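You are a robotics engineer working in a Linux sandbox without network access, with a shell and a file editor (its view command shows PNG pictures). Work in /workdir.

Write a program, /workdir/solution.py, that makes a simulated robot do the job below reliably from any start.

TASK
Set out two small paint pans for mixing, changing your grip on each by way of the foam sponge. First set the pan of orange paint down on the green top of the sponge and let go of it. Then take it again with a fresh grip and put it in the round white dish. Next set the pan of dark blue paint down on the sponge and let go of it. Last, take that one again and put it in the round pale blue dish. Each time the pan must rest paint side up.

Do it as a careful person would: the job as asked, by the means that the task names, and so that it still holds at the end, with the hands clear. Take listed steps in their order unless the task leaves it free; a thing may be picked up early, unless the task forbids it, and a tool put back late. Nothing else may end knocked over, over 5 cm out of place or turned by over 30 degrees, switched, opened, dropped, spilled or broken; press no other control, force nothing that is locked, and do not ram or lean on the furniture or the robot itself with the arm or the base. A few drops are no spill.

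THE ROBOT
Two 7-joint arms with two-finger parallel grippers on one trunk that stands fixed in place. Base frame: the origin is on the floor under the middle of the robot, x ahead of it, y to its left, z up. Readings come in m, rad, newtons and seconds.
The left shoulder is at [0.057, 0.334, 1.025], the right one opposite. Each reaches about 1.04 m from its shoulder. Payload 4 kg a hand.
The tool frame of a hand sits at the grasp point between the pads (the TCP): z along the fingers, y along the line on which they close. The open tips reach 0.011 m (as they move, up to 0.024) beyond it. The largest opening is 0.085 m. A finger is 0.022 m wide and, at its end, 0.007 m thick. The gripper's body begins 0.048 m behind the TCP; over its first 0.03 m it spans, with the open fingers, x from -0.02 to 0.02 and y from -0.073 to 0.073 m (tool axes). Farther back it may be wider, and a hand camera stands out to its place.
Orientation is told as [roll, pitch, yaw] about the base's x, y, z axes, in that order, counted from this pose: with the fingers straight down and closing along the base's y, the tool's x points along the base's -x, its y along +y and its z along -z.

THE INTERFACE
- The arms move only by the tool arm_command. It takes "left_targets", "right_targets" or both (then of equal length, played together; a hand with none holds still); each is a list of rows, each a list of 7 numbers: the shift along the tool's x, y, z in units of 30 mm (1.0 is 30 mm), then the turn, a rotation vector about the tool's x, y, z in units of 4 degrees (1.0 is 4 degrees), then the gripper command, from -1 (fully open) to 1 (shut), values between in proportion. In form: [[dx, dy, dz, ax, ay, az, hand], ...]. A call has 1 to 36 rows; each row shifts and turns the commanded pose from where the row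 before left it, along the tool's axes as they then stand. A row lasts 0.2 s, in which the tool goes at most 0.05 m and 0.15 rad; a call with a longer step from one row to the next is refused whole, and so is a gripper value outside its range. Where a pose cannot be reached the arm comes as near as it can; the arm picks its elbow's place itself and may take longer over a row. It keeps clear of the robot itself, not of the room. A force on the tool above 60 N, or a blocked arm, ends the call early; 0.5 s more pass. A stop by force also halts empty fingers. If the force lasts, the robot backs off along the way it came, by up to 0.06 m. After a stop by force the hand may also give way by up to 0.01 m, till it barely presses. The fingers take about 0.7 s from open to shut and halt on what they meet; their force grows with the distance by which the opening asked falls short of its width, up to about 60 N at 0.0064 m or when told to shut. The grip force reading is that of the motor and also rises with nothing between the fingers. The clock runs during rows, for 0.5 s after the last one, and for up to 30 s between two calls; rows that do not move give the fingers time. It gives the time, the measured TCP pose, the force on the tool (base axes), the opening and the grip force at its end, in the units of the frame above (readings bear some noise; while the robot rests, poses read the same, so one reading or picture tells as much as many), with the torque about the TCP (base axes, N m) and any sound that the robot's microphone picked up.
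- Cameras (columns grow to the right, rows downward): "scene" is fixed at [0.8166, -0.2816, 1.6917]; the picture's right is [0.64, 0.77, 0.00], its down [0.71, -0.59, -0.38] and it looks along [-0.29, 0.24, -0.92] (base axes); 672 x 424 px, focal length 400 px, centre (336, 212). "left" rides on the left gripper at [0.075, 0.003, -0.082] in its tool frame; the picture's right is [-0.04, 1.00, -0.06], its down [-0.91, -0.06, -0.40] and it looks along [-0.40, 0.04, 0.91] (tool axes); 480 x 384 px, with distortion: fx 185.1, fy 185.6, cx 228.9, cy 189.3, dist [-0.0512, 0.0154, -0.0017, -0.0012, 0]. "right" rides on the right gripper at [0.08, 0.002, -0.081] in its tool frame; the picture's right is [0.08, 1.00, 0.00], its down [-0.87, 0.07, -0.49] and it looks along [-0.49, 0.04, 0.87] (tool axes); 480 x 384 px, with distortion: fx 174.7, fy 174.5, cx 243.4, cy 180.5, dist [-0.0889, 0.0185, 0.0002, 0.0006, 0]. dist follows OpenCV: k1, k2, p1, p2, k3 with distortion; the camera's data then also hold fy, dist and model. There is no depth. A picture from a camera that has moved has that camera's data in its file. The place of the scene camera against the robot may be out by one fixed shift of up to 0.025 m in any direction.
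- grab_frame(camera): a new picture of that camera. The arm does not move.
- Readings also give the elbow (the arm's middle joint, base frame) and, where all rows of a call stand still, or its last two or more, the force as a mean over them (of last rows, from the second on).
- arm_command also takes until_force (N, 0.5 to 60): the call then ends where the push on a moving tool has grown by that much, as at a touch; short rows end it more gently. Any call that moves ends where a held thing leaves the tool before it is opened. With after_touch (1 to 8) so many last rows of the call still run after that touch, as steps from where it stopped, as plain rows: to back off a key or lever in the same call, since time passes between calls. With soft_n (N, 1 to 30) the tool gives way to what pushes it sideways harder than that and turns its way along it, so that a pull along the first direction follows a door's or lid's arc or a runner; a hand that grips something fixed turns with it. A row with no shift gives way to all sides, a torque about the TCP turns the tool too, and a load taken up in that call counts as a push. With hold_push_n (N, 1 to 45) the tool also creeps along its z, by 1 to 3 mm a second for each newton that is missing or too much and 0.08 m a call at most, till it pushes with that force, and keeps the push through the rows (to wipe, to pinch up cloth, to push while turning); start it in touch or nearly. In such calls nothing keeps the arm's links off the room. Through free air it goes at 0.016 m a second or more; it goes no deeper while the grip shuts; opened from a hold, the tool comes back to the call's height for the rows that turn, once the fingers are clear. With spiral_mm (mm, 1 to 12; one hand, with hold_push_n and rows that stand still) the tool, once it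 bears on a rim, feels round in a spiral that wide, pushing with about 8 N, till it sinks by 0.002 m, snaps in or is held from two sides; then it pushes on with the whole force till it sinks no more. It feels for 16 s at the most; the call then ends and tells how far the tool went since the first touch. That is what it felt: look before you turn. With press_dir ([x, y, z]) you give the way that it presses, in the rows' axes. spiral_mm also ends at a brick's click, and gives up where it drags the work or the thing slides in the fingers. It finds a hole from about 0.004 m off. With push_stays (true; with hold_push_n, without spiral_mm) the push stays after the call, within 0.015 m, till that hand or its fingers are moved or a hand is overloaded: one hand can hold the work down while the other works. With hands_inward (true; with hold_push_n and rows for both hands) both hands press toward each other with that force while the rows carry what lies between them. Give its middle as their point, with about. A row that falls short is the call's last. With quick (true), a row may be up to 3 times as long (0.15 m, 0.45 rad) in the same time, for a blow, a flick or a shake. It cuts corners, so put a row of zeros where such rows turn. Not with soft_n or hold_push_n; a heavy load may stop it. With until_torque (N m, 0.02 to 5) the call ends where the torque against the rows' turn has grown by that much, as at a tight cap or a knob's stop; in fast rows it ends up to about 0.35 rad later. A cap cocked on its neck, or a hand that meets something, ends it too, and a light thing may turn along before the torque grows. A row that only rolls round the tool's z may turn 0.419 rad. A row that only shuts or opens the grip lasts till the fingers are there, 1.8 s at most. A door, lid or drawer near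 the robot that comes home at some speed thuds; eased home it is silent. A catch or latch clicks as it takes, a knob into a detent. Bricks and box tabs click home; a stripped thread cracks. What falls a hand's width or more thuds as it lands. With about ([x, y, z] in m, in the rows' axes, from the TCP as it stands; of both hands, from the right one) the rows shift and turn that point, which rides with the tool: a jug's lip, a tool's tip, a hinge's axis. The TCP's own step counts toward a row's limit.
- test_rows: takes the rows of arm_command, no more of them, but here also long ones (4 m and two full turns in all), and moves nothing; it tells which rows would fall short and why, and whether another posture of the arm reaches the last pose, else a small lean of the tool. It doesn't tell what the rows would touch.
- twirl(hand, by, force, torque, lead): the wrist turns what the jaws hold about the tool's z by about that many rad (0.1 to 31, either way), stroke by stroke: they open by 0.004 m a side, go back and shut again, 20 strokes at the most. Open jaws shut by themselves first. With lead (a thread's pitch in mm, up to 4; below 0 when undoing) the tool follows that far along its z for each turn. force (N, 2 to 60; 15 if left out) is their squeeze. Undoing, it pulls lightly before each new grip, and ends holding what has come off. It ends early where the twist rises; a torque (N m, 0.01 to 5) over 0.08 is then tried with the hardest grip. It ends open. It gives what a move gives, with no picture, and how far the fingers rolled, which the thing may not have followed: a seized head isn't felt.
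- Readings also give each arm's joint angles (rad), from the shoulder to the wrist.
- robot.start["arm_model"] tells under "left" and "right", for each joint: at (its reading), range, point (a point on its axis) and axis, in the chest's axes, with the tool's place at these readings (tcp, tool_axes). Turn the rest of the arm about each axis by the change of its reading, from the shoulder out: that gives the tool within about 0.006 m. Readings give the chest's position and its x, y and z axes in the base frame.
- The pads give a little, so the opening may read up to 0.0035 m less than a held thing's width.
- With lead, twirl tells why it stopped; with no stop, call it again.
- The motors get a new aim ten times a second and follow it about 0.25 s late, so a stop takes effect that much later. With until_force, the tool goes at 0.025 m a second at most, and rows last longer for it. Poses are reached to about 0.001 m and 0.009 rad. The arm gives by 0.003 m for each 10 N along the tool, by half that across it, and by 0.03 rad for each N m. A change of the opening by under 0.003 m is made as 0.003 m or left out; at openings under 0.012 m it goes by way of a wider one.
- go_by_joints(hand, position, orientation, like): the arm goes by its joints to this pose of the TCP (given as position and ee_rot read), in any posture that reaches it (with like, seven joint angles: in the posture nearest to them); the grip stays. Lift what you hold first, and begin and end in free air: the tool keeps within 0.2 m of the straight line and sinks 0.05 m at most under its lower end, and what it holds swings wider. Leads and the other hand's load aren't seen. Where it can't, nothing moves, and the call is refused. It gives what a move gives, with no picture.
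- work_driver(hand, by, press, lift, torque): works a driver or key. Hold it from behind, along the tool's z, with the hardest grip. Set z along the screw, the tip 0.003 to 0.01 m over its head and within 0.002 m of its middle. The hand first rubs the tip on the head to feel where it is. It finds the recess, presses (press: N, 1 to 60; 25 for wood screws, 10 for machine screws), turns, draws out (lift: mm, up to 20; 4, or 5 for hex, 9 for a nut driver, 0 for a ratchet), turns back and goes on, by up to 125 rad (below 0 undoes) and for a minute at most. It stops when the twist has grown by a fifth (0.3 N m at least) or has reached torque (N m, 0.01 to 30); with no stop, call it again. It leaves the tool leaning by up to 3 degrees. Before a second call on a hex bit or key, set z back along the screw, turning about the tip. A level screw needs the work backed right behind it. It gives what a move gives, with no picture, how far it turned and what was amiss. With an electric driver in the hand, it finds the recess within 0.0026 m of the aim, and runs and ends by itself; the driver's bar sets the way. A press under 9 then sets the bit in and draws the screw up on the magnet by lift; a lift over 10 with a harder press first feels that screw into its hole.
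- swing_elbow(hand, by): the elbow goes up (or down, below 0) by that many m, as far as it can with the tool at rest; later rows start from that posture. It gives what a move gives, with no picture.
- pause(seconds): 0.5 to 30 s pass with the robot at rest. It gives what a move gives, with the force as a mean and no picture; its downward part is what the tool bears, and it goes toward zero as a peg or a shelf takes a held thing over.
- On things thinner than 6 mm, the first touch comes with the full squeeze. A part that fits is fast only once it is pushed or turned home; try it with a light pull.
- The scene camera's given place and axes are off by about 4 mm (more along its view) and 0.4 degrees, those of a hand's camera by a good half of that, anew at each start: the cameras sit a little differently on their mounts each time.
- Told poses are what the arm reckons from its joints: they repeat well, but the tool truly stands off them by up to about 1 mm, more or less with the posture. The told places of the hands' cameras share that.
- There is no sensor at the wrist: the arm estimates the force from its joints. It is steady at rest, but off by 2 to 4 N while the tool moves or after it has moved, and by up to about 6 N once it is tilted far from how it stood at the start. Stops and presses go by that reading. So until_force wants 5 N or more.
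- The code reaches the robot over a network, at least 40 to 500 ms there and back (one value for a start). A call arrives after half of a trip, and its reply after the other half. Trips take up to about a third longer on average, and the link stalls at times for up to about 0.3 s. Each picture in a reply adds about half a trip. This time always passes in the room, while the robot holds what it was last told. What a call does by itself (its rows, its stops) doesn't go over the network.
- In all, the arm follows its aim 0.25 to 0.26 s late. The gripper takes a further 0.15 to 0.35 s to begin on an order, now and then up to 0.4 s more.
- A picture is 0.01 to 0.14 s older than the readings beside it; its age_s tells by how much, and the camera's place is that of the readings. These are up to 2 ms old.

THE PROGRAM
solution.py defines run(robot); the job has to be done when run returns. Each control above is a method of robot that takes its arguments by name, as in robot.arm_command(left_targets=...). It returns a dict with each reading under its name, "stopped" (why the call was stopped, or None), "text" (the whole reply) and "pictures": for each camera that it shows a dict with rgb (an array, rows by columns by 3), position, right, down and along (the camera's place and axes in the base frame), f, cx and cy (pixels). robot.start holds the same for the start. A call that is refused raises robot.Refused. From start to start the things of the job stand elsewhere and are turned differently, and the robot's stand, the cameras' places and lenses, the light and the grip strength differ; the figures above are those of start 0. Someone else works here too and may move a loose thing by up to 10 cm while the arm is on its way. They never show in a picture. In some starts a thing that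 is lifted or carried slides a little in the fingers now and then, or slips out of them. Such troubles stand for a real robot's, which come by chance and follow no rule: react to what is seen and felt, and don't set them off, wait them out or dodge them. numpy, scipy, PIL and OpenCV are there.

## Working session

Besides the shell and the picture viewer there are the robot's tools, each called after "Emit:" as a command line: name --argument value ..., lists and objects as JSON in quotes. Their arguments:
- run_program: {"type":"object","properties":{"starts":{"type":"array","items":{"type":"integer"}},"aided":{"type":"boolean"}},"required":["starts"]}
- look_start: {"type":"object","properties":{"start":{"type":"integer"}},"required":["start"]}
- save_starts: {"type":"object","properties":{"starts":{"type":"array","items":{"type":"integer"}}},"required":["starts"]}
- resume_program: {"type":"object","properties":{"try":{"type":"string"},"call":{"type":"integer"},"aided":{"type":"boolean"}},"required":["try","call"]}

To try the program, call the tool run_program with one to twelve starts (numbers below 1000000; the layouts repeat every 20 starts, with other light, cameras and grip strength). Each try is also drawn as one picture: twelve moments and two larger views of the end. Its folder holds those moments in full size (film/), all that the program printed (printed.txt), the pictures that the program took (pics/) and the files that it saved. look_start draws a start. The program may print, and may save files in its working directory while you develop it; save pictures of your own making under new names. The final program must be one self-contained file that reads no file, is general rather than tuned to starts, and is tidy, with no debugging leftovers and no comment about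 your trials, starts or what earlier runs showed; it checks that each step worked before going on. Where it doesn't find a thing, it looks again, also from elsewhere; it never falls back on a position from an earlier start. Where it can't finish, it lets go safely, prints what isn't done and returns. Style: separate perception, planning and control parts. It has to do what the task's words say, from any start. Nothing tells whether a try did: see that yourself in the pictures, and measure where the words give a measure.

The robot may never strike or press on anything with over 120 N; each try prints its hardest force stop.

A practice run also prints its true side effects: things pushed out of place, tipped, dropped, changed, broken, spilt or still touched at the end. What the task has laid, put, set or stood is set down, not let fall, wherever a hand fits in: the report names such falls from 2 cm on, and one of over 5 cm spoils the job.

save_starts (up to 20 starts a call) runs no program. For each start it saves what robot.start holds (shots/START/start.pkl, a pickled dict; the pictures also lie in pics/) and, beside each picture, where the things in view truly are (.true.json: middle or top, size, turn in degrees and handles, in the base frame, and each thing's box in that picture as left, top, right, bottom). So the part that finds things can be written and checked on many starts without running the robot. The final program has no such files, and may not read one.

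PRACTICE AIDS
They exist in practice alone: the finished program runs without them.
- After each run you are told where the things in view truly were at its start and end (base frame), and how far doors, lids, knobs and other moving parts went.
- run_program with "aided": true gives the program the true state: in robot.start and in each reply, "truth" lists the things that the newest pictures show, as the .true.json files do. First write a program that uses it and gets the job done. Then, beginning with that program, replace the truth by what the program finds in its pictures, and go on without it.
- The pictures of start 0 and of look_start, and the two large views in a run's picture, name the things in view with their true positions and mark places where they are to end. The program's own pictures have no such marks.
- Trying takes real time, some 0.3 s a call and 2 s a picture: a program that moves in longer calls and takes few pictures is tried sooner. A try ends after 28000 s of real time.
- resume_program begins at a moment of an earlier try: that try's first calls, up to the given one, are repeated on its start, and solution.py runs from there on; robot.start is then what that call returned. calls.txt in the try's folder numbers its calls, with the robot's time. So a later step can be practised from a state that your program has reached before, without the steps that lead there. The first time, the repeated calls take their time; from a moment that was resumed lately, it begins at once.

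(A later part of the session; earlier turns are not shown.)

```bash
cd /workdir && ls && ls parts runs && cat parts/a_head.py && cat parts/b_perception.py
```

```text
aided1.py
common.py
dev.py
dump.py
explore0.py
kin.py
parts
pics
runs
shots
solution.py
start0
stats.py
t1.py
t2.py
t3.py
parts:
a_head.py
b_perception.py

runs:
003_start0
004_start19
005_start0
005_start7
006_start1
006_start10
006_start11
006_start2
006_start3
006_start4
006_start5
006_start6
006_start8
006_start9
"""Sets two paint pans into their dishes, changing the grip on each by way of the sponge.

The parts, in order: geometry, perception, planning, control, and the job that ties them together.
Lengths are in m, angles in rad, places in the robot's base frame.
"""
from dataclasses import dataclass, replace
from functools import lru_cache
from itertools import combinations, product

import cv2
import numpy as np
from scipy import ndimage
from scipy.optimize import least_squares
from scipy.spatial.transform import Rotation

STEPS = (("orange pan", "white dish"), ("blue pan", "blue dish"))
HANDS = ("left", "right")

WORK_AREA = (0.42, 0.98, -0.70, 0.70)  # x from, x to, y from, y to: what the arms can reach
TALLEST = 0.26                         # height over the table above which the air counts as free

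# Usual sizes of the things. Each is measured anew; these only guide the search.
PAN_SIZE = (0.030, 0.019, 0.0093)
PAN_RIM = 0.0013
SPONGE_SIZE = (0.092, 0.062, 0.032)
SPONGE_GREEN_LAYER = 0.005
DISH_SIZE = (0.089, 0.089, 0.023)
DISH_FLOOR = 0.0045

MAX_OPENING = 0.085
FINGER_HALF_WIDTH = 0.011
TIP = 0.024                            # how far the tips reach beyond the TCP while they hold a pan


# ----------------------------------------------------------------------------------------------
# Geometry
#
# A hand's pose is (x, y, z, heading, lean). x, y and z give the point between the pads that is
# level with their lowest edge. The heading is the direction in which the hand's camera stands
# out. The lean tips the fingers toward that side about the closing line, which so stays level.
# ----------------------------------------------------------------------------------------------

def wrap(angle, period=2 * np.pi):
    return (angle + period / 2) % period - period / 2


def direction(angle):
    return np.stack([np.cos(angle), np.sin(angle), np.zeros_like(angle)], -1)


def tool_frame(pose):
    """The TCP and the tool's axes (as columns) for a pose or an array of poses."""
    pose = np.asarray(pose, float)
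    ahead, up, lean = direction(pose[..., 3]), np.array([0.0, 0.0, 1.0]), pose[..., 4:]
    x = np.cos(lean) * ahead + np.sin(lean) * up
    z = np.sin(lean) * ahead - np.cos(lean) * up
    edge = FINGER_HALF_WIDTH * np.sign(lean)
    tcp = pose[..., :3] - TIP * z + edge * x - edge * (1 - np.abs(lean) / (np.pi / 4)) * ahead
    return tcp, np.stack([x, np.cross(z, x), z], -1)


def tip_reach(opening):
    """How far the tips reach beyond the TCP: the fingers swing on links as they open."""
    return np.sqrt(0.0575 ** 2 - (opening / 2 - 0.0055) ** 2) - 0.0333


def raised(pose, height):
    """The pose, moved straight up."""
    pose = np.array(pose, float)
    pose[..., 2] += height
    return pose


def drawn_back(pose, height):
    """The pose, moved back along the fingers till it is higher by so much."""
    pose = raised(pose, height)
    pose[..., :3] -= height * np.tan(pose[..., 4:]) * direction(pose[..., 3])
    return pose


@dataclass(frozen=True)
class Face:
    """The level top of a thing: a rectangle whose length lies along yaw, or a circle."""
    x: float
    y: float
    z: float
    yaw: float
    length: float
    width: float
    circle: bool = False

    @property
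    def xy(self):
        return np.array([self.x, self.y])

    def gap(self, other):
        return float(np.linalg.norm(self.xy - other.xy))

    def area(self, margin):
        return self.x - margin, self.x + margin, self.y - margin, self.y + margin

    def outside(self, points):
        """How far points lie outside the outline, seen from above; below 0 inside it."""
        dx, dy = points[..., 0] - self.x, points[..., 1] - self.y
        if self.circle:
            return np.hypot(dx, dy) - self.length / 2
        along = np.abs(dx * np.cos(self.yaw) + dy * np.sin(self.yaw)) - self.length / 2
        across = np.abs(dy * np.cos(self.yaw) - dx * np.sin(self.yaw)) - self.width / 2
        return np.maximum(along, across)

    def outline(self):
        """Points on the outline, away from any corner, and their outward normals."""
        middle = np.array([self.x, self.y, self.z])
        if self.circle:
            normals = direction(np.linspace(0, 2 * np.pi, 40, endpoint=False))
            return middle + normals * self.length / 2, normals
        side = np.repeat(np.arange(4), 8)
        out = np.where(side % 2, self.width, self.length)[:, None] / 2
        span = np.where(side % 2, self.length, self.width) * np.tile(np.linspace(-0.33, 0.33, 8), 4)
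        normals = direction(self.yaw + side * np.pi / 2)
        tangents = direction(self.yaw + (side + 1) * np.pi / 2)
        return middle + out * normals + span[:, None] * tangents, normals


# ----------------------------------------------------------------------------------------------
# Perception
# ----------------------------------------------------------------------------------------------

# For each paint: its hue, the tolerance of that (degrees), and the channel in which it is dark.
PAINTS = {"orange pan": (33, 22, 2), "blue pan": (240, 45, 1), "rose pan": (343, 24, 1)}


class View:
    """A picture with its camera. The parts hidden by the camera's own hand are masked out."""

    def __init__(self, picture, hand=None):
        self.rgb = np.asarray(picture["rgb"], np.float32)
        self.origin = np.array(picture["position"], float)
        self.axes = np.array([picture["right"], picture["down"], picture["along"]], float)
        self.focal = np.array([picture["f"], picture.get("fy", picture["f"])])
        self.centre = np.array([picture["cx"], picture["cy"]])
        self.distortion = picture.get("dist", np.zeros(5))
        self.mask = np.ones(self.rgb.shape[:2], np.uint8)
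        if hand is not None:
            self._mask_hand(*hand)

    def _mask_hand(self, tcp, axes, opening, holding):
        tip, half = tip_reach(opening), opening / 2
        boxes = [((-0.02, 0.02), (-0.075, 0.075), (-0.07, tip - 0.06))]
        for side in (-1, 1):
            for wide, thick, back in ((0.012, 0.010, -0.001), (0.014, 0.016, 0.018),
                                      (0.02, 0.036, 0.036)):
                boxes.append(((-wide, wide), (side * (half - 0.002), side * (half + thick)),
                              (tip - 0.065, tip - back)))
        if holding:
            boxes.append(((-0.022, 0.018), (-half, half), (tip - 0.015, tip + 0.004)))
        for box in boxes:
            corners = self.project(tcp + np.array(list(product(*box))) @ axes.T)
            cv2.fillConvexPoly(self.mask, cv2.convexHull(np.round(corners).astype(np.int32)), 0)

    def project(self, points):
        local = (points - self.origin) @ self.axes.T
        depth = np.maximum(local[..., 2], 1e-3)
        x, y = local[..., 0] / depth, local[..., 1] / depth
        k1, k2, p1, p2, k3 = self.distortion
        r2 = np.minimum(x * x + y * y, 5.0)
        xy, xx, yy = np.clip([x * y, x * x, y * y], -5.0, 5.0)
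        radial = 1 + r2 * (k1 + r2 * (k2 + r2 * k3))
        bent = np.stack([x * radial + 2 * p1 * xy + p2 * (r2 + 2 * xx),
                         y * radial + 2 * p2 * xy + p1 * (r2 + 2 * yy)], -1)
        return np.clip(bent * self.focal + self.centre, -9000, 9000)

    def sample(self, points, image=None):
        """The image's values at a two-dimensional array of points, and which of them are seen."""
        pixels = self.project(points).astype(np.float32)
        values = cv2.remap(self.rgb if image is None else image, pixels, None, cv2.INTER_LINEAR,
                           borderMode=cv2.BORDER_REPLICATE)
        return values, cv2.remap(self.mask, pixels, None, cv2.INTER_NEAREST) > 0

    def pixel_size(self, face):
        return np.linalg.norm(self.origin - [face.x, face.y, face.z]) / self.focal[0]


def level_grid(area, z, step):
    x, y = np.meshgrid(np.arange(area[0], area[1], step), np.arange(area[2], area[3], step),
                       indexing="ij")
    return np.stack([x, y, np.full_like(x, z)], -1)


def paleness(rgb):
    return (rgb.min(-1) + 5) / (rgb.max(-1) + 5)


def greenness(rgb):
    return np.maximum(rgb[..., 1] - np.maximum(rgb[..., 0], rgb[..., 2]), 0) / (rgb[..., 1] + 10)


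def woodness(rgb):
    return (rgb[..., 0] - rgb[..., 2]) / (rgb.max(-1) + 10)


def peaks(score, least, spacing, most):
    """The cells of the highest local maxima of a score map."""
    cells = np.argwhere((score >= ndimage.maximum_filter(score, spacing)) & (score > least))
    return sorted(map(tuple, cells), key=lambda cell: -score[cell])[:most]


def pattern(view, grid):
    """The fine light and dark pattern that a view shows on a level grid; 0 where it is unseen."""
    rgb, seen = view.sample(grid)
    light = np.log(rgb.mean(-1) + 15)
    fine = cv2.GaussianBlur(light, (0, 0), 1) - cv2.GaussianBlur(light, (0, 0), 3)
    return (np.tanh(fine / 0.08) * ndimage.minimum_filter(seen, 5)).astype(np.float32)


def find_camera_shift(view, others, table):
    """The shift of a camera that makes its picture of the table agree with those of the others."""
    step, margin = 0.003, 14
    inner = sum(pattern(other, level_grid(WORK_AREA, table, step)) for other in others)
    inner = inner[margin:-margin, margin:-margin]
    best, shift = -np.inf, np.zeros(3)
    for dz in np.arange(-0.036, 0.037, 0.006):
        seen = pattern(view, level_grid(WORK_AREA, table - dz, step))
        _, score, _, (column, row) = cv2.minMaxLoc(cv2.matchTemplate(seen, inner, cv2.TM_CCORR))
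        if score > best:
            best, shift = score, np.array([(margin - row) * step, (margin - column) * step, dz])
    return shift


def find_front_edge(views, table):
    """The table's edge toward the robot, as (x at y = 0, slope)."""
    xs, ys = np.arange(0.38, 0.72, 0.004), np.arange(-0.5, 0.6, 0.01)
    best, edge = -np.inf, None
    for slope in np.arange(-0.25, 0.25, 0.008):
        grid = np.stack(np.broadcast_arrays(xs[:, None] + slope * ys, ys, table), -1)
        rise = 0
        for view in views:
            rgb, seen = view.sample(grid)
            wood = woodness(rgb)
            rise = rise + (np.clip(wood[3:] - wood[:-3], -0.2, 0.2) * seen[3:] * seen[:-3]).sum(1)
        if rise.max() > best:
            best, edge = rise.max(), (xs[rise.argmax()] + 0.006, slope)
    return edge


def find_heights(views, table, step):
    """For each cell of the work area, the least height at which some view sees through to wood."""
    masks = []
    for view in views:
        wood = woodness(cv2.GaussianBlur(view.rgb, (0, 0), 1.0))
        values, seen = view.sample(level_grid(WORK_AREA, table, step), wood)
        usual = np.percentile(values[seen], 80) if seen.any() else 1.0
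        masks.append(ndimage.minimum_filter(wood > 0.78 * max(usual, 0.65), 3).astype(np.float32))
    heights = np.full(level_grid(WORK_AREA, table, step).shape[:2], TALLEST)
    for height in np.arange(0, TALLEST, step)[::-1]:
        grid = level_grid(WORK_AREA, table + height, step)
        for view, mask in zip(views, masks):
            wood, seen = view.sample(grid, mask)
            heights[(wood > 0.5) & seen] = height
    return heights


def find_edges(view, image, face, reach):
    """Near each point of a face's outline: where the image falls most steeply going outward.

    Returns those places, the outline's normals, the size of each fall, and which are in view.
    """
    points, normals = face.outline()
    pixel = view.pixel_size(face)
    offsets = np.arange(-round(4 * reach / pixel) - 4, round(4 * reach / pixel) + 5) * pixel / 4
    values, seen = view.sample(points[:, None] + offsets[:, None] * normals[:, None], image)
    fall = -4 * ndimage.gaussian_filter1d(values, 2.0, axis=1, order=1, mode="nearest")
    best = np.argmax(fall * (1 - 0.5 * (offsets / offsets[-1]) ** 2), axis=1)
    sizes = fall[np.arange(len(best)), best]
    return points + offsets[best, None] * normals, normals, sizes, seen.all(1)


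def fit_face(views, feature, face, free, reach, skirt=0.0):
    """Fits the named fields of a face to the edges that the feature has in the views.

    The skirt is the height of a wall of the face's own colour, which shows on its near sides.
    Returns the face, the share of its seen outline that lies on an edge, and the share seen.
    """
    images = [feature(view.rgb).astype(np.float32) for view in views]
    for span in (reach, reach * 0.6, reach * 0.4):
        found = []
        for view, image in zip(views, images):
            points, normals, sizes, seen = find_edges(view, image, face, span)
            drop = skirt * (((view.origin - points) * normals).sum(1) > 0)
            sharp = sizes > 0.15 * np.percentile(sizes[seen], 75) if seen.any() else seen
            found.append(np.c_[points - view.origin, np.tile(view.origin, (len(points), 1)), drop,
                               np.full(len(points), view.pixel_size(face)), sharp][seen])
        share_seen = max(map(len, found)) / len(face.outline()[0])
        rays, origins, (drops, pixels, sharp) = (lambda a: (a[:, :3], a[:, 3:6], a[:, 6:].T))(
            np.vstack(found))
        if sharp.sum() < 10:
            return face, 0.0, share_seen
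        start = np.array([getattr(face, name) for name in free])

        def misses(values):
            trial = replace(face, **dict(zip(free, values)))
            hits = origins + rays * ((trial.z - drops - origins[:, 2]) / rays[:, 2])[:, None]
            return np.r_[trial.outside(hits) / pixels * sharp, 5 * (values - start)]

        fit = least_squares(misses, start, loss="cauchy", f_scale=0.7, x_scale="jac", max_nfev=15)
        face = replace(face, **dict(zip(free, map(float, fit.x))))
    on_edge = (np.abs(fit.fun[:len(sharp)]) < np.maximum(0.8, 0.0012 / pixels)) * sharp
    return face, float(on_edge.mean()), share_seen


@lru_cache
def pan_stencils(step, size):
    """For twelve yaws: weights that average a pan's paint, its four rims and the ground beyond."""
    dx, dy = np.mgrid[-size:size + 1, -size:size + 1] * step
    length, width = PAN_SIZE[0] / 2, PAN_SIZE[1] / 2

    def patch(*bands):
        cover = np.prod([np.clip((half - np.abs(u)) / step + 0.5, 0, 1) for u, half in bands], 0)
        return cover / cover.sum()

    stencils = []
    for yaw in np.arange(12) * np.pi / 12:
        along, across = dx * np.cos(yaw) + dy * np.sin(yaw), dy * np.cos(yaw) - dx * np.sin(yaw)
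        sides = [(sign * along - length, across, width) for sign in (-1, 1)]
        sides += [(sign * across - width, along, length) for sign in (-1, 1)]
        stencils.append([patch((along, length - 0.005), (across, width - 0.0045))]
                        + [patch((u + 0.0005, 0.0013), (v, span - 0.002)) for u, v, span in sides]
                        + [patch((u - 0.007, 0.0015), (v, span)) for u, v, span in sides])
    return np.array(stencils, np.float32)


def match_pan(white, cell, step, on_white):
    """The best match near a cell of a dark rectangle in a light rim: score, shift and yaw."""
    size, play = 17, 4
    patch = cv2.getRectSubPix(white, (2 * (size + play) + 1,) * 2, (float(cell[1]), float(cell[0])))
    windows = np.lib.stride_tricks.sliding_window_view(patch, (2 * size + 1,) * 2)
    means = np.tensordot(pan_stencils(step, size), windows, ((2, 3), (2, 3)))
    paint, rims, beyond = means[:, :1], means[:, 1:5], means[:, 5:]
    inner, outer = (rims - paint) / (rims + 25), (rims - beyond) / (rims + 25)
    score = (inner.min(1) + inner.mean(1)) / 2 * (inner.min(1) > 0)
    if not on_white:
        score *= np.clip(0.3 + 2 * np.sort(outer, 1)[:, 1], 0.3, 1)
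    turn, row, column = np.unravel_index(score.argmax(), score.shape)
    return float(score.max()), np.array([row - play, column - play, 0]) * step, turn * np.pi / 12


def spot_pans(view, name, area, z, on_white=False):
    """The places in a view that look like the named pan, paint side up, as (score, face)."""
    step = 0.0015
    hue, tolerance, channel = PAINTS[name]
    grid = level_grid(area, z, step)
    rgb, seen = view.sample(grid)
    hsv = cv2.cvtColor(cv2.GaussianBlur(rgb / 255, (0, 0), 1.5), cv2.COLOR_RGB2HSV)
    coloured = (np.abs(wrap(hsv[..., 0] - hue, 360)) < tolerance) & (hsv[..., 1] > 0.22) & seen
    white = np.ascontiguousarray(rgb[..., channel])
    filled = cv2.morphologyEx(white, cv2.MORPH_CLOSE,
                              cv2.getStructuringElement(cv2.MORPH_ELLIPSE, (17, 17)))
    enclosed = cv2.GaussianBlur((filled - white) / (filled + 25) * coloured, (0, 0), 3)
    found = []
    for cell in peaks(enclosed * coloured, 0.08, 9, 80):
        score, shift, yaw = match_pan(white, cell, step, on_white)
        if score < 0.1:
            continue
        paint = Face(*(grid[cell] + shift), yaw, *(np.array(PAN_SIZE[:2]) - 2 * PAN_RIM))
        paint, on_edge, share = fit_face([view], lambda image: -image[..., channel], paint,
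                                         ("x", "y", "yaw", "length", "width"), 0.0025)
        pan = replace(paint, length=paint.length + 2 * PAN_RIM, width=paint.width + 2 * PAN_RIM)
        if on_edge > 0.8 and share > 0.6 and fits(pan, PAN_SIZE, 0.3):
            found.append((score * on_edge, pan))
    return [(score, pan) for score, pan in found
            if not any(other > score and pan.gap(rival) < 0.01 for other, rival in found)]


def fits(face, size, tolerance):
    return max(abs(face.length / size[0] - 1), abs(face.width / size[1] - 1)) < tolerance


def spot_sponges(view, area, z):
    """The green patches of the sponge's size in a view, as (score, face)."""
    step = 0.002
    rgb, seen = view.sample(level_grid(area, z, step))
    green = (greenness(cv2.GaussianBlur(rgb, (0, 0), 1)) > 0.1) & seen
    labels, count = ndimage.label(ndimage.binary_opening(green, iterations=2))
    found = []
    for label in range(1, count + 1):
        cells = np.argwhere(ndimage.binary_fill_holes(labels == label))
        (row, column), (a, b), degrees = cv2.minAreaRect(cells.astype(np.float32))
        face = Face(area[0] + row * step, area[2] + column * step, z,
                    np.radians(degrees + 90 * (b > a)), max(a, b) * step, min(a, b) * step)
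        if fits(face, SPONGE_SIZE, 0.3) and len(cells) > 0.7 * a * b:
            found.append((len(cells) / (a * b), face))
    return found


def triangulate(sightings):
    """Where the lines from the views to their faces meet, and by how much they miss that point."""
    across = []
    for view, face in sightings:
        ray = np.array([face.x, face.y, face.z]) - view.origin
        across.append((np.eye(3) - np.outer(ray, ray) / (ray @ ray), view.origin))
    point = np.linalg.lstsq(sum(m for m, _ in across), sum(m @ o for m, o in across), rcond=None)[0]
    return point, max(np.linalg.norm(m @ (point - o)) for m, o in across)


def find_sponge(views, z):
    """The sponge's top where two views agree on it, given its rough height; else None."""
    spotted = [[(view, face) for _, face in spot_sponges(view, WORK_AREA, z)] for view in views]
    best, sponge = 0.02, None
    for first, second in combinations(spotted, 2):
        for sightings in product(first, second):
            (x, y, top), miss = triangulate(sightings)
            scales = [(view.origin[2] - top) / (view.origin[2] - z) for view, _ in sightings]
            a, b = [Face(x, y, top, face.yaw, face.length * scale, face.width * scale)
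                    for (_, face), scale in zip(sightings, scales)]
            miss += 0.02 * abs(wrap(a.yaw - b.yaw, np.pi)) + 0.5 * abs(a.length - b.length)
            if miss < best and fits(a, SPONGE_SIZE, 0.22) and fits(b, SPONGE_SIZE, 0.22):
                best, sponge = miss, a
    return sponge


def dish_feature(rgb):
    return np.sqrt(rgb[..., 2] + 10)


def spot_dishes(view, area, z):
    """The pale discs of a dish's size in a view, as (score, face)."""
    step = 0.002
    grid = level_grid(area, z, step)
    rgb, seen = view.sample(grid)
    light = cv2.GaussianBlur(dish_feature(rgb), (0, 0), 1.0)
    slopes = np.gradient(light)
    weight = ndimage.minimum_filter(seen, 5) / (np.hypot(*slopes) + 0.3)
    offsets = np.mgrid[-30:31, -30:31] * step
    distance = np.hypot(*offsets) + 1e-9
    diameters, scores = DISH_SIZE[0] * np.linspace(0.85, 1.15, 7), []
    for diameter in diameters:
        ring = np.exp(-((distance - diameter / 2) / step) ** 2)
        scores.append(sum(cv2.filter2D((slope * weight).astype(np.float32), -1,
                                       -offset / distance * ring / ring.sum())
                          for slope, offset in zip(slopes, offsets)))
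    best, found = np.max(scores, 0), []
    for cell in peaks(best, 0.25, 21, 5):
        diameter = diameters[np.argmax([score[cell] for score in scores])]
        face = Face(*grid[cell], 0.0, diameter, diameter, True)
        face, on_edge, share = fit_face([view], dish_feature, face, ("x", "y", "length"), 0.005)
        inside = rgb[(face.outside(grid) < -0.004) & seen]
        if on_edge > 0.7 and share > 0.4 and fits(face, DISH_SIZE, 0.17) and len(inside):
            bright = inside.max(-1) > 0.55 * np.percentile(inside.max(-1), 90)
            if np.mean(bright & (paleness(inside) > 0.5)) > 0.75:
                found.append((on_edge * share, face))
    return found


def blueness(view, dish):
    """How blue a dish looks in a view; nan where nothing pale shows at its place."""
    grid = level_grid(dish.area(0.05), dish.z, 0.002)
    rgb, seen = view.sample(grid)
    inside = dish.outside(grid) < -0.004
    pale = inside & seen & (paleness(rgb) > 0.5) & (rgb.max(-1) > 70)
    if pale.sum() < 0.6 * inside.sum():
        return np.nan
    return float(np.median(np.log(rgb[pale, 2] / rgb[pale, 0])))


def agree(found, distance):
    """Merges the finds of several views that lie together. Gives (score, face), the best first."""
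    groups = []
    for score, face in sorted(found, key=lambda find: -find[0]):
        group = next((group for group in groups if group[1].gap(face) < distance), None)
        if group is None:
            groups.append([score, face])
        else:
            group[0] += score
    return sorted(map(tuple, groups), key=lambda group: -group[0])
```

```bash
cd /workdir && cat aided1.py && cat dev.py common.py
```

```text
import numpy as np, pickle, cv2
from scipy import ndimage
from scipy.spatial.transform import Rotation as Rot
HANDS=('left','right')
import builtins
_F=open('out.txt','w')
def print(*a): builtins.print(*a,file=_F,flush=True)
TIP=.024
def tipz(w): return np.sqrt(.0575**2-(w/2-.0055)**2)-.0333
def tool_frame(pose):
    pose=np.asarray(pose,float); h,l=pose[...,3],pose[...,4]; o=np.zeros_like(h)
    u=np.stack([np.cos(h),np.sin(h),o],-1); up=np.stack([o,o,o+1],-1)
    c,s=np.cos(l)[...,None],np.sin(l)[...,None]
    x=c*u+s*up; z=s*u-c*up; y=np.cross(z,x)
    side=.011*np.sign(l)[...,None]
    tcp=pose[...,:3]-TIP*z+side*x-side*(1-abs(l)[...,None]/(np.pi/4))*u
    return tcp,np.stack([x,y,z],-1)
def wrap(a,p=2*np.pi): return (a+p/2)%p-p/2
BALLS=np.array([[0,.03,-.012,.014],[0,-.03,-.012,.014],[0,.042,-.04,.02],[0,-.042,-.04,.02],[0,.05,-.065,.022],[0,-.05,-.065,.022],[.08,0,-.102,.026],[-.035,0,-.1,.027],[0,0,-.11,.043],[.058,.03,-.152,.02],[.058,-.03,-.152,.02],[0,0,-.16,.045],[0,0,-.21,.047],[0,0,-.26,.05],[0,0,-.31,.06]])
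class B:
    def __init__(s,r):
        s.r=r; s.st=r.start; s.log=[('start',r.start)]; s.w={'left':.085,'right':.085}; s.T={}
        s.head={h:np.pi*np.sign(r.start['arm_model'][h]['at'][6]*r.start['arm_model'][h]['axis'][6][2]) for h in HANDS}
        s.sh={h:np.add(r.start['arm_model'][h]['point'][1],r.start['chest position']) for h in HANDS}
        s.upd(s.st)
    def upd(s,st):
        for t in st.get('truth',[]):
            n=t['name']
            if n=='mixing dish':
                d=s.T.setdefault('dishes',[])
                if len(d)<2: d.append(t); d.sort(key=lambda t:-t['centre'][1])
                else:
                    k=np.argmin([np.linalg.norm(np.subtract(o['centre'],t['centre']))+.001*abs(wrap(o['yaw']-t['yaw'],360)) for o in d]); d[k]=t
                for k,o in enumerate(d): s.T['dish%d'%k]=o
            else: s.T[n]=t
    def frame(s,h): return np.array(s.st[h+'_position']), Rot.from_euler('xyz',s.st[h+'_ee_rot']).as_matrix()@np.diag([-1.,1,-1])
    def pose(s,h):
        p,R=s.frame(h); hd=s.head[h]+wrap(np.arctan2(R[0,1],-R[1,1])-s.head[h]); l=np.arctan2(R[2,0],-R[2,2])
        return np.r_[p-tool_frame([0,0,0,hd,l])[0],hd,l]
    def rows(s,h,way,step):
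        p,R=s.frame(h); a=s.pose(h); rows=[]; g=1-2*s.w[h]/.085
        for b in way:
            b=np.array(b,float); n=int(max(1,np.ceil(np.linalg.norm((b-a)[:3])/step),np.ceil(np.linalg.norm((b-a)[3:])/.13)))
            for k in range(1,n+1):
                p1,R1=tool_frame(a+(b-a)*k/n)
                rows.append([float(v) for v in [*(R.T@(p1-p)/.03),*(np.degrees(Rot.from_matrix(R.T@R1).as_rotvec())/4),g]]); p,R=p1,R1
            a=b
        s.head[h]=a[3]
        return rows or [[0,0,0,0,0,0,g]]
    def move(s,tag,ways,step=.035,**kw):
        rows={h:s.rows(h,w,step) for h,w in ways.items()}; n=max(map(len,rows.values()))
        for h in rows: rows[h]+=[[0,0,0,0,0,0,rows[h][-1][6]]]*(n-len(rows[h]))
        for k in range(0,n,36):
            s.st=st=s.r.arm_command(**{h+'_targets':r[k:k+36] for h,r in rows.items()},**kw); s.upd(st); s.log.append((tag+' '+'+'.join(ways),st))
            if st['stopped']: break
        for h,w in ways.items():
            print(tag,h,'t',st['t'],'err',np.round(1000*(s.pose(h)-w[-1]),1) if len(w) else '','F',st[h+'_ft_force'],'w',st[h+'_gripper_width'],'gf',st[h+'_grip_force'],st['stopped'],[l for l in st['text'].split('\n') if 'reach' in l])
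    def pic(s,tag,*cams):
        for c in cams:
            r=s.r.grab_frame(camera=c); s.upd(r); s.log.append(('pic '+tag+' '+c,r))
    def clearance(s,poses):
        p,R=tool_frame(poses); c=p[...,None,:]+np.einsum('...ij,kj->...ki',R,BALLS[:,:3]); d=np.full(c.shape[:-1],1.)
        for n,r in [('kitchen roll',.056),('measuring jug',.085),('brush pot',.04),('sponge',.045)]:
            if n in s.T:
                t=s.T[n]; top=t.get('top_z') or t['foot_top_z'][1]
                d=np.minimum(d,np.hypot(np.maximum(0,np.linalg.norm(c[...,:2]-t['centre'][:2],axis=-1)-r),np.maximum(0,c[...,2]-top)))
        return (d-BALLS[:,3]).min(-1)
    def site(s,h,p,hd,l):
        hd=np.atleast_1d(hd); P=np.c_[np.tile(p,(len(hd),1)),hd,np.full(len(hd),l)]; Q=back(P,.06); P=np.stack([P,Q])
        t,R=tool_frame(P); wr=t-.31*R[...,2]-s.sh[h]; reach=np.linalg.norm(wr,axis=-1).max(0)
        roll=abs(hd-np.arctan2(wr[0,:,1],wr[0,:,0])); cl=s.clearance(P).min(0)
        return (np.maximum(0,reach-.68)/.03)**2+1e3*(reach>.718)+.3*roll**2+1e3*(roll>2.5)+(np.maximum(0,.03-cl)/.01)**2+((l-.05)/.3)**2
    def plan(s,a,yaw,b,nxt=None):
        best=None; H=np.radians(np.arange(-150,151,15.))
        for h in HANDS:
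            for l in np.radians([0,8,15,22,30,38]):
                cb=s.site(h,b,H,l)
                hs=wrap(yaw+np.arange(4)*np.pi/2); ca=s.site(h,a,hs,l)
                for k in range(4):
                    c=ca[k]+cb+.2*abs(H-hs[k])+(k%2)*1.0
                    if nxt is not None: c=c+nxt[np.round(np.degrees(H-k*np.pi/2)/15).astype(int)%12]
                    j=np.argmin(c)
                    if best is None or c[j]<best[0]: best=(c[j],h,l,k,hs[k],H[j])
        return best
def back(P,d):
    P=np.array(P,float); z=tool_frame(P)[1][...,2]; P[...,:3]+=d*z/z[...,2:]; return P
def up(P,d): return np.add(P,[0,0,d,0,0])
def run(robot):
    b=B(robot)
    try: job(b)
    finally:
        for t,s in b.log:
            for p in s['pictures'].values(): p['rgb']=cv2.imencode('.png',p['rgb'])[1]
        pickle.dump(b.log,open('log.pkl','wb'))
def job(b):
    zt=b.T['gamboge pan']['foot_top_z'][0]
    sv={'left':[.62,.27,zt+.28,0,.26],'right':[.62,-.25,zt+.28,0,.26]}
    b.move('survey',{h:[np.r_[b.pose(h)[:2],zt+.28,b.pose(h)[3]/2,0],sv[h]] for h in HANDS})
    b.pic('survey','left','right','scene')
    cur=None
    def spot(n):
        t=b.T[n]; return np.r_[t['centre'][:2],t['top_z'] if n=='sponge' else t['foot_top_z'][0]+(.003 if 'dish' in n else 0)]
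    def show(n): t=b.T[n]; print('    ',n,t['centre'],t['yaw'],t['tilt'])
    for i,name in enumerate(['gamboge pan','ultramarine pan']):
        dish='dish%d'%i
        for goal in ['sponge',dish]:
          for attempt in range(4):
            a=spot(name); yaw=np.radians(b.T[name]['yaw']+90); show(name)
            if b.T[name]['tilt']>30 or a[2]<zt-.01: print('FLIPPED/LOST'); b.pic('lost',cur,'scene'); return
            nxt=np.array([b.plan(spot('sponge'),np.radians(15*j),spot(dish))[0] for j in range(12)]) if goal=='sponge' else None
            c,h,l,k,h0,h1=b.plan(a,yaw,spot(goal),nxt); print('PLAN',name,goal,round(c,1),h,np.degrees([l,h0,h1]).round(),k)
            if cur and cur!=h:
                P=b.pose(cur); b.move('park',{cur:[back(P,zt+.28-P[2])*[1,1,1,1,1]-[.04,0,0,0,0],[.5,.36*(1 if cur=='left' else -1),zt+.28,0,.26]]})
            G=np.r_[a+[0,0,.0012],h0,l]; size=b.T[name]['size'][k%2]; b.w[h]=size+.022
            P=b.pose(h); way=[]
            if np.linalg.norm(P[:2]-G[:2])>.12 or cur!=h:
                way=[back(G,.13)]
            cur=h
            if way: b.move('high',{h:way}); b.pic('high',h)
            b.move('hover',{h:[back(G,.05)]}); b.pic('hover',h)
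            if np.linalg.norm(spot(name)-a)>.004: print('MOVED',name); continue
            b.move('low',{h:[back(G,.012),up(G,.004)]},.015); b.pic('low',h)
            if np.linalg.norm(spot(name)-a)>.004: print('MOVED LATE',name); b.move('hover',{h:[back(G,.05)]}); continue
            if a[2]<zt+.01:
                b.move('touch',{h:[up(G,-.010)]},.001,until_force=6); print('TOUCH',b.pose(h)[2]+(TIP-tipz(b.w[h]))*np.cos(l)-a[2])
            b.move('level',{h:[G]},.01)
            b.w[h]=size-.004; b.move('grip',{h:[]}); show(name)
            L=G.copy(); L[2]=zt+.05; b.move('lift',{h:[L]},.015); b.pic('held',h); show(name)
            ok=False
            for _ in range(3):
                if b.st[h+'_gripper_width']<size-.0025: break
                g=spot(goal); D=np.r_[g+[0,0,.0012],h1,l]; E=D.copy(); E[2]=zt+.05
                b.move('carry',{h:[E]},.025); b.pic('over',h); show(name)
                if np.linalg.norm(spot(goal)-g)<.005: ok=b.st[h+'_gripper_width']>size-.0025; break
                print('MOVED',goal)
            if ok:
                b.move('lower',{h:[up(D,.005)]},.012); show(name)
                b.move('set',{h:[up(D,0 if goal=='sponge' else -.005)]},.001,until_force=6); show(name); print('SET',goal,b.pose(h)[2]-D[2])
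                b.w[h]=size+.012; b.move('open',{h:[]}); show(name)
                b.move('rise',{h:[up(D,.015),back(D,.06)]},.02); b.pic('placed',h); show(name)
                if np.linalg.norm(spot(name)-spot(goal))<.02: break
            else:
                print('SLIPPED'); b.w[h]=.07; b.move('rise',{h:[back(b.pose(h),.07)]}); b.pic('slipped',h,'scene'); show(name)
    P=b.pose(cur); b.move('park',{cur:[back(P,zt+.28-P[2])-[.04,0,0,0,0],[.5,.36*(1 if cur=='left' else -1),zt+.28,0,.26]]})
    b.pic('end','scene','left','right')
    print('DONE')
from common import *
import glob,time,sys,os
exec(''.join(open(f).read() for f in sorted(glob.glob('/workdir/parts/[a-e]_*.py'))))
def frames(d):
    """yields (tag, camera, View, truth dict, readings)"""
    log=loadlog(d); st=None; T={}; out=[]
    for e in log:
        t,s=e[0],e[1]
        if 'left_position' in s: st=s
        for th in s.get('truth',[]):
            n=th['name']
            if n=='mixing dish':
                if 'dishes' not in T or len(T['dishes'])<2: T['dishes']=sorted(T.get('dishes',[])+[th],key=lambda t:-t['centre'][1])
            else: T[{'gamboge pan':'orange pan','ultramarine pan':'blue pan','permanent rose pan':'rose pan'}.get(n,n)]=th
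        for c,p in s.get('pictures',{}).items():
            out.append((t,c,mkview(p,c,st),dict(T),st))
    return out
def mkview(p,c,st):
    hand=None
    if c!='scene':
        hand=(np.array(st[c+'_position']),Rotation.from_euler('xyz',st[c+'_ee_rot']).as_matrix()@np.diag([-1.,1,-1]),st[c+'_gripper_width'],st[c+'_grip_force']>8)
    return View(p,hand)
import json,pickle,numpy as np,cv2
def load(i): return pickle.load(open(f'/workdir/shots/{i}/start.pkl','rb'))
def truth(i):
    T={}
    for c in ['scene','left','right']:
        for t in json.load(open(f'/workdir/shots/{i}/pics/000_{c}.true.json'))['things']:
            T.setdefault((t['name'],tuple(t['centre'])),t)
    return list(T.values())
def loadlog(d):
    log=pickle.load(open(f'{d}/log.pkl','rb'))
    for e in log:
        for p in e[1].get('pictures',{}).values():
            if p['rgb'].ndim<3: p['rgb']=cv2.imdecode(p['rgb'],1)
    return log
def sheet(ims,cols,path='/tmp/a.png',scale=1,labels=None):
    h=max(i.shape[0] for i in ims); w=max(i.shape[1] for i in ims); rows=-(-len(ims)//cols)
    o=np.zeros((rows*h,cols*w,3),np.uint8)
    for k,i in enumerate(ims):
        if i.ndim==2: i=np.dstack([i]*3)
        o[k//cols*h:k//cols*h+i.shape[0],k%cols*w:k%cols*w+i.shape[1]]=i
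    o=cv2.resize(o,None,fx=scale,fy=scale,interpolation=cv2.INTER_AREA if scale<1 else cv2.INTER_CUBIC)
    for k,l in enumerate(labels or []): cv2.putText(o,str(l),(int(k%cols*w*scale)+3,int(k//cols*h*scale)+13),0,.45,(0,255,255),1)
    cv2.imwrite(path,o[...,::-1])
```

```bash
cd /workdir && cat t2.py t3.py t1.py kin.py
```

```text
from dev import *
E=[]
for i in range(40):
    s=load(i); zt=[t for t in truth(i) if 'gamb' in t['name']][0]['foot_top_z'][0]; g=min(s['left_position'][2],s['right_position'][2])-.23
    f=find_sponge([mkview(p,c,s) for c,p in s['pictures'].items()],g+.032)
    E.append((round(1e3*(g-zt)),f and round(1e3*(f.z-.032-zt))))
print(E)
for d in sorted(glob.glob('runs/00[56]*')):
    F=frames(d); T=F[5][3]; zt=T['orange pan']['foot_top_z'][0]; t0=time.time()
    st={f[1]:f[2] for f in F[:3]}; sv={f[1]:f[2] for f in F[3:6]}
    V=[sv['left'],sv['right']]
    f=find_sponge(V,zt+.04)
    f,oe,se=fit_face(V,greenness,f,('x','y','z','yaw','length','width'),.008,SPONGE_GREEN_LAYER)
    z1=f.z-.348*f.length
    st['scene'].origin+=find_camera_shift(st['scene'],V,z1); A=V+[st['scene']]
    h=T['sponge']['top_z']-zt
    print(d[-7:],'z1 %.1f'%(1e3*(z1-zt)),np.round(1e3*(f.xy-T['sponge']['centre'][:2])),'top err %.1f'%(1e3*(f.z-zt-h)),'h/L %.3f W/L %.2f L %.3f'%(h/f.length,f.width/f.length,f.length),round(oe,2),end=' ')
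    ds=agree([f for v in A for f in spot_dishes(v,WORK_AREA,z1+.023)],.03)
    print('dish',[(round(s,1),round(1e3*min(np.linalg.norm(f.xy-t['centre'][:2]) for t in T['dishes'])),[round(blueness(v,f),2) for v in A]) for s,f in ds])
    for n in PAINTS:
        P=[spot_pans(v,n,WORK_AREA,z1+.009,False) for v in A]
        ps=agree(sum(P,[]),.02)
        S=[(v,f) for v,p in zip(V,P) for _,f in p if f.gap(ps[0][1])<.02]
        print('      ',n[:4],[(round(float(s),2),round(1e3*np.linalg.norm(f.xy-T[n]['centre'][:2]))) for s,f in ps[:2]],'z %.1f'%(1e3*(triangulate(S)[0][2]-T[n]['foot_top_z'][1])) if len(S)==2 else '',end='')
    print(' %.1fs'%(time.time()-t0))
from dev import *
from collections import defaultdict
R=defaultdict(list)
for d in sorted(glob.glob('runs/00[56]*')):
    F=frames(d); zt=F[0][3]['orange pan']['foot_top_z'][0]; sp=None
    for tag,c,v,T,st in F[6:]:
        k=tag.split()[1]
        if c=='scene' or k in('end',): continue
        p=np.array(st[c+'_position'])
        if sp is None:
            V=[F[3][2],F[4][2]]; sp=fit_face(V,greenness,find_sponge(V,zt+.04),('x','y','z','yaw','length','width'),.008,SPONGE_GREEN_LAYER)[0]
        if k in('high','hover','low','placed','slipped'):
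            n=min(['orange pan','blue pan'],key=lambda n:np.linalg.norm(p[:2]-T[n]['centre'][:2])); t=T[n]; x,y,_=t['centre']
            f=agree(spot_pans(v,n,(x-.13,x+.13,y-.13,y+.13),t['foot_top_z'][1],zt+.002<t['foot_top_z'][0]<zt+.01),.01)
            if not f: print('MISS',d,tag,n); continue
            s,g=f[0]; R[k+' '+n].append([s,f[1][0] if len(f)>1 else 0,1e3*(g.x-x),1e3*(g.y-y),wrap(np.degrees(g.yaw)-t['yaw']-90,180),1e3*(g.length-t['size'][1]),1e3*(g.width-t['size'][0])])
        if k in('over','placed'):
            t=min([T['sponge']]+T['dishes'],key=lambda t:np.linalg.norm(p[:2]-t['centre'][:2])); x,y,_=t['centre']
            if t['name']=='sponge':
                g,oe,se=fit_face([v],greenness,replace(sp,z=t['top_z']),('x','y','yaw'),.012,SPONGE_GREEN_LAYER)
                g2=fit_face([v],greenness,g,('x','y','yaw','length','width'),.004,SPONGE_GREEN_LAYER)[0]
                R[k+' sponge'].append([oe,se,1e3*(g.x-x),1e3*(g.y-y),1e3*(g2.length-g.length),1e3*(g2.width-g.width),(t['top_z']-zt)/g2.length])
            else:
                f=agree(spot_dishes(v,(x-.15,x+.15,y-.15,y+.15),t['foot_top_z'][1]),.02); f=[q for q in f if np.hypot(q[1].x-x,q[1].y-y)<.03]
                if not f: print('MISS dish',d,tag); continue
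                s,g=f[0]; R[k+' dish'].append([s,1e3*(g.x-x),1e3*(g.y-y),1e3*(g.length-t['size'][0])])
np.set_printoptions(precision=2,suppress=True,linewidth=200)
for k,v in sorted(R.items()): print(k,len(v),np.min(v,0),np.median(v,0),np.max(v,0))
from dev import *
ims=[];hm=[]
for d in sorted(glob.glob('runs/00[56]*')):
    F=frames(d); T=F[0][3]; zt=T['orange pan']['foot_top_z'][0]; t0=time.time()
    st={f[1]:f[2] for f in F[:3]}; sv={f[1]:f[2] for f in F[3:6]}
    z0=find_table_height(list(st.values()),np.arange(.6,.92,.008),.008)
    z1=find_table_height([sv['left'],sv['right']],z0+np.arange(-.04,.041,.002),.004)
    sh=find_camera_shift(sv['scene'],[sv['left'],sv['right']],z1); sh0=find_camera_shift(st['scene'],[sv['left'],sv['right']],z1)
    sv['scene'].origin+=sh0; st['scene'].origin+=sh0
    V=[sv['left'],sv['right'],st['scene']]
    e=find_front_edge(V,z1); H=find_heights(V+[st['left'],st['right']],z1,.01)
    print(d[-7:],'z0 %.1f z1 %.1f'%(1e3*(z0-zt),1e3*(z1-zt)),sh.round(3),sh0.round(3),np.round(e,3),'%.1fs'%(time.time()-t0))
    g=level_grid(WORK_AREA,z1,.004); o=st['scene'].sample(g)[0].astype(np.uint8)
    o[np.abs(g[...,0]-e[0]-e[1]*g[...,1])<.002]=(0,255,255)
    Hc=cv2.applyColorMap(cv2.resize((H/.26*255).astype(np.uint8),o.shape[1::-1],interpolation=0),cv2.COLORMAP_JET)[...,::-1].copy()
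    for n in['kitchen roll','measuring jug','brush pot']:
        if n in F[-1][3]:
            th=F[-1][3][n]; cv2.circle(Hc,(int((th['centre'][1]+.7)/.004),int((th['centre'][0]-.42)/.004)),int(th['size'][1]/2/.004),(255,255,255),1)
    hm+=[o,Hc]
    if len(ims)<8:
        for k in [3,9] if len(ims)%4 else [8,10]:
            v=F[k][2]; ims.append((v.rgb*(.6+.4*v.mask[...,None])+(1-v.mask[...,None])*np.array([0,0,100])).astype(np.uint8))
sheet(hm,4,'/tmp/a.png'); sheet(ims,4,'/tmp/b.png',.6)
from common import *
from scipy.spatial.transform import Rotation as Rot
R0=np.diag([-1.,1,-1])
class Arm:
    def __init__(s,m,chest):
        s.at=np.array(m['at']); s.pt=np.array(m['point'])+chest; s.ax=np.array(m['axis']); s.ax/=np.linalg.norm(s.ax,axis=1)[:,None]
        s.tcp=np.array(m['tcp'])+chest; s.R=np.array(m['tool_axes']).T; s.rng=np.array(m['range'])
    def fk(s,q):
        R=np.eye(3);t=np.zeros(3);A=[];P=[]
        Rs=Rot.from_rotvec(s.ax*(q-s.at)[:,None]).as_matrix()
        for i in range(7):
            A.append(R@s.ax[i]);P.append(R@s.pt[i]+t)
            t=t+R@(s.pt[i]-Rs[i]@s.pt[i]);R=R@Rs[i]
        p=R@s.tcp+t;A=np.array(A);P=np.array(P)
        return p,R@s.R,np.vstack([np.cross(A,p-P).T,A.T])
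    def track(s,q,p1,R1,n=20):
        p0,Ra,_=s.fk(q); rv=Rot.from_matrix(R1@Ra.T).as_rotvec()
        for k in range(1,n+1):
            for it in range(2):
                p,R,J=s.fk(q)
                e=np.r_[p0+(p1-p0)*k/n-p,Rot.from_matrix(Rot.from_rotvec(rv*k/n).as_matrix()@Ra@R.T).as_rotvec()]
                q=q+J.T@np.linalg.solve(J@J.T+1e-4*np.eye(6),e)
        return q
if __name__=='__main__':
  for f in ['003_start0','004_start19']:
    log=[x for x in pickle.load(open(f'runs/{f}/log.pkl','rb')) if not x[0].startswith('pic')]
    st=log[0][1]
    for (t0,a),(t,b) in list(zip(log,log[1:]))[:21]:
        h=t.split()[1]; arm=Arm(st['arm_model'][h],np.array(st['chest position']))
        q0=np.array(a[h+'_joint angles']); q1=np.array(b[h+'_joint angles'])
        if abs(q1-q0).max()<.15: continue
        q=arm.track(q0,np.array(b[h+'_position']),Rot.from_euler('xyz',b[h+'_ee_rot']).as_matrix()@R0)
        print(t,np.round(q1-q0,2),'err',np.round(q-q1,2),'fk',np.round(arm.fk(q1)[0]-b[h+'_position'],4))
```

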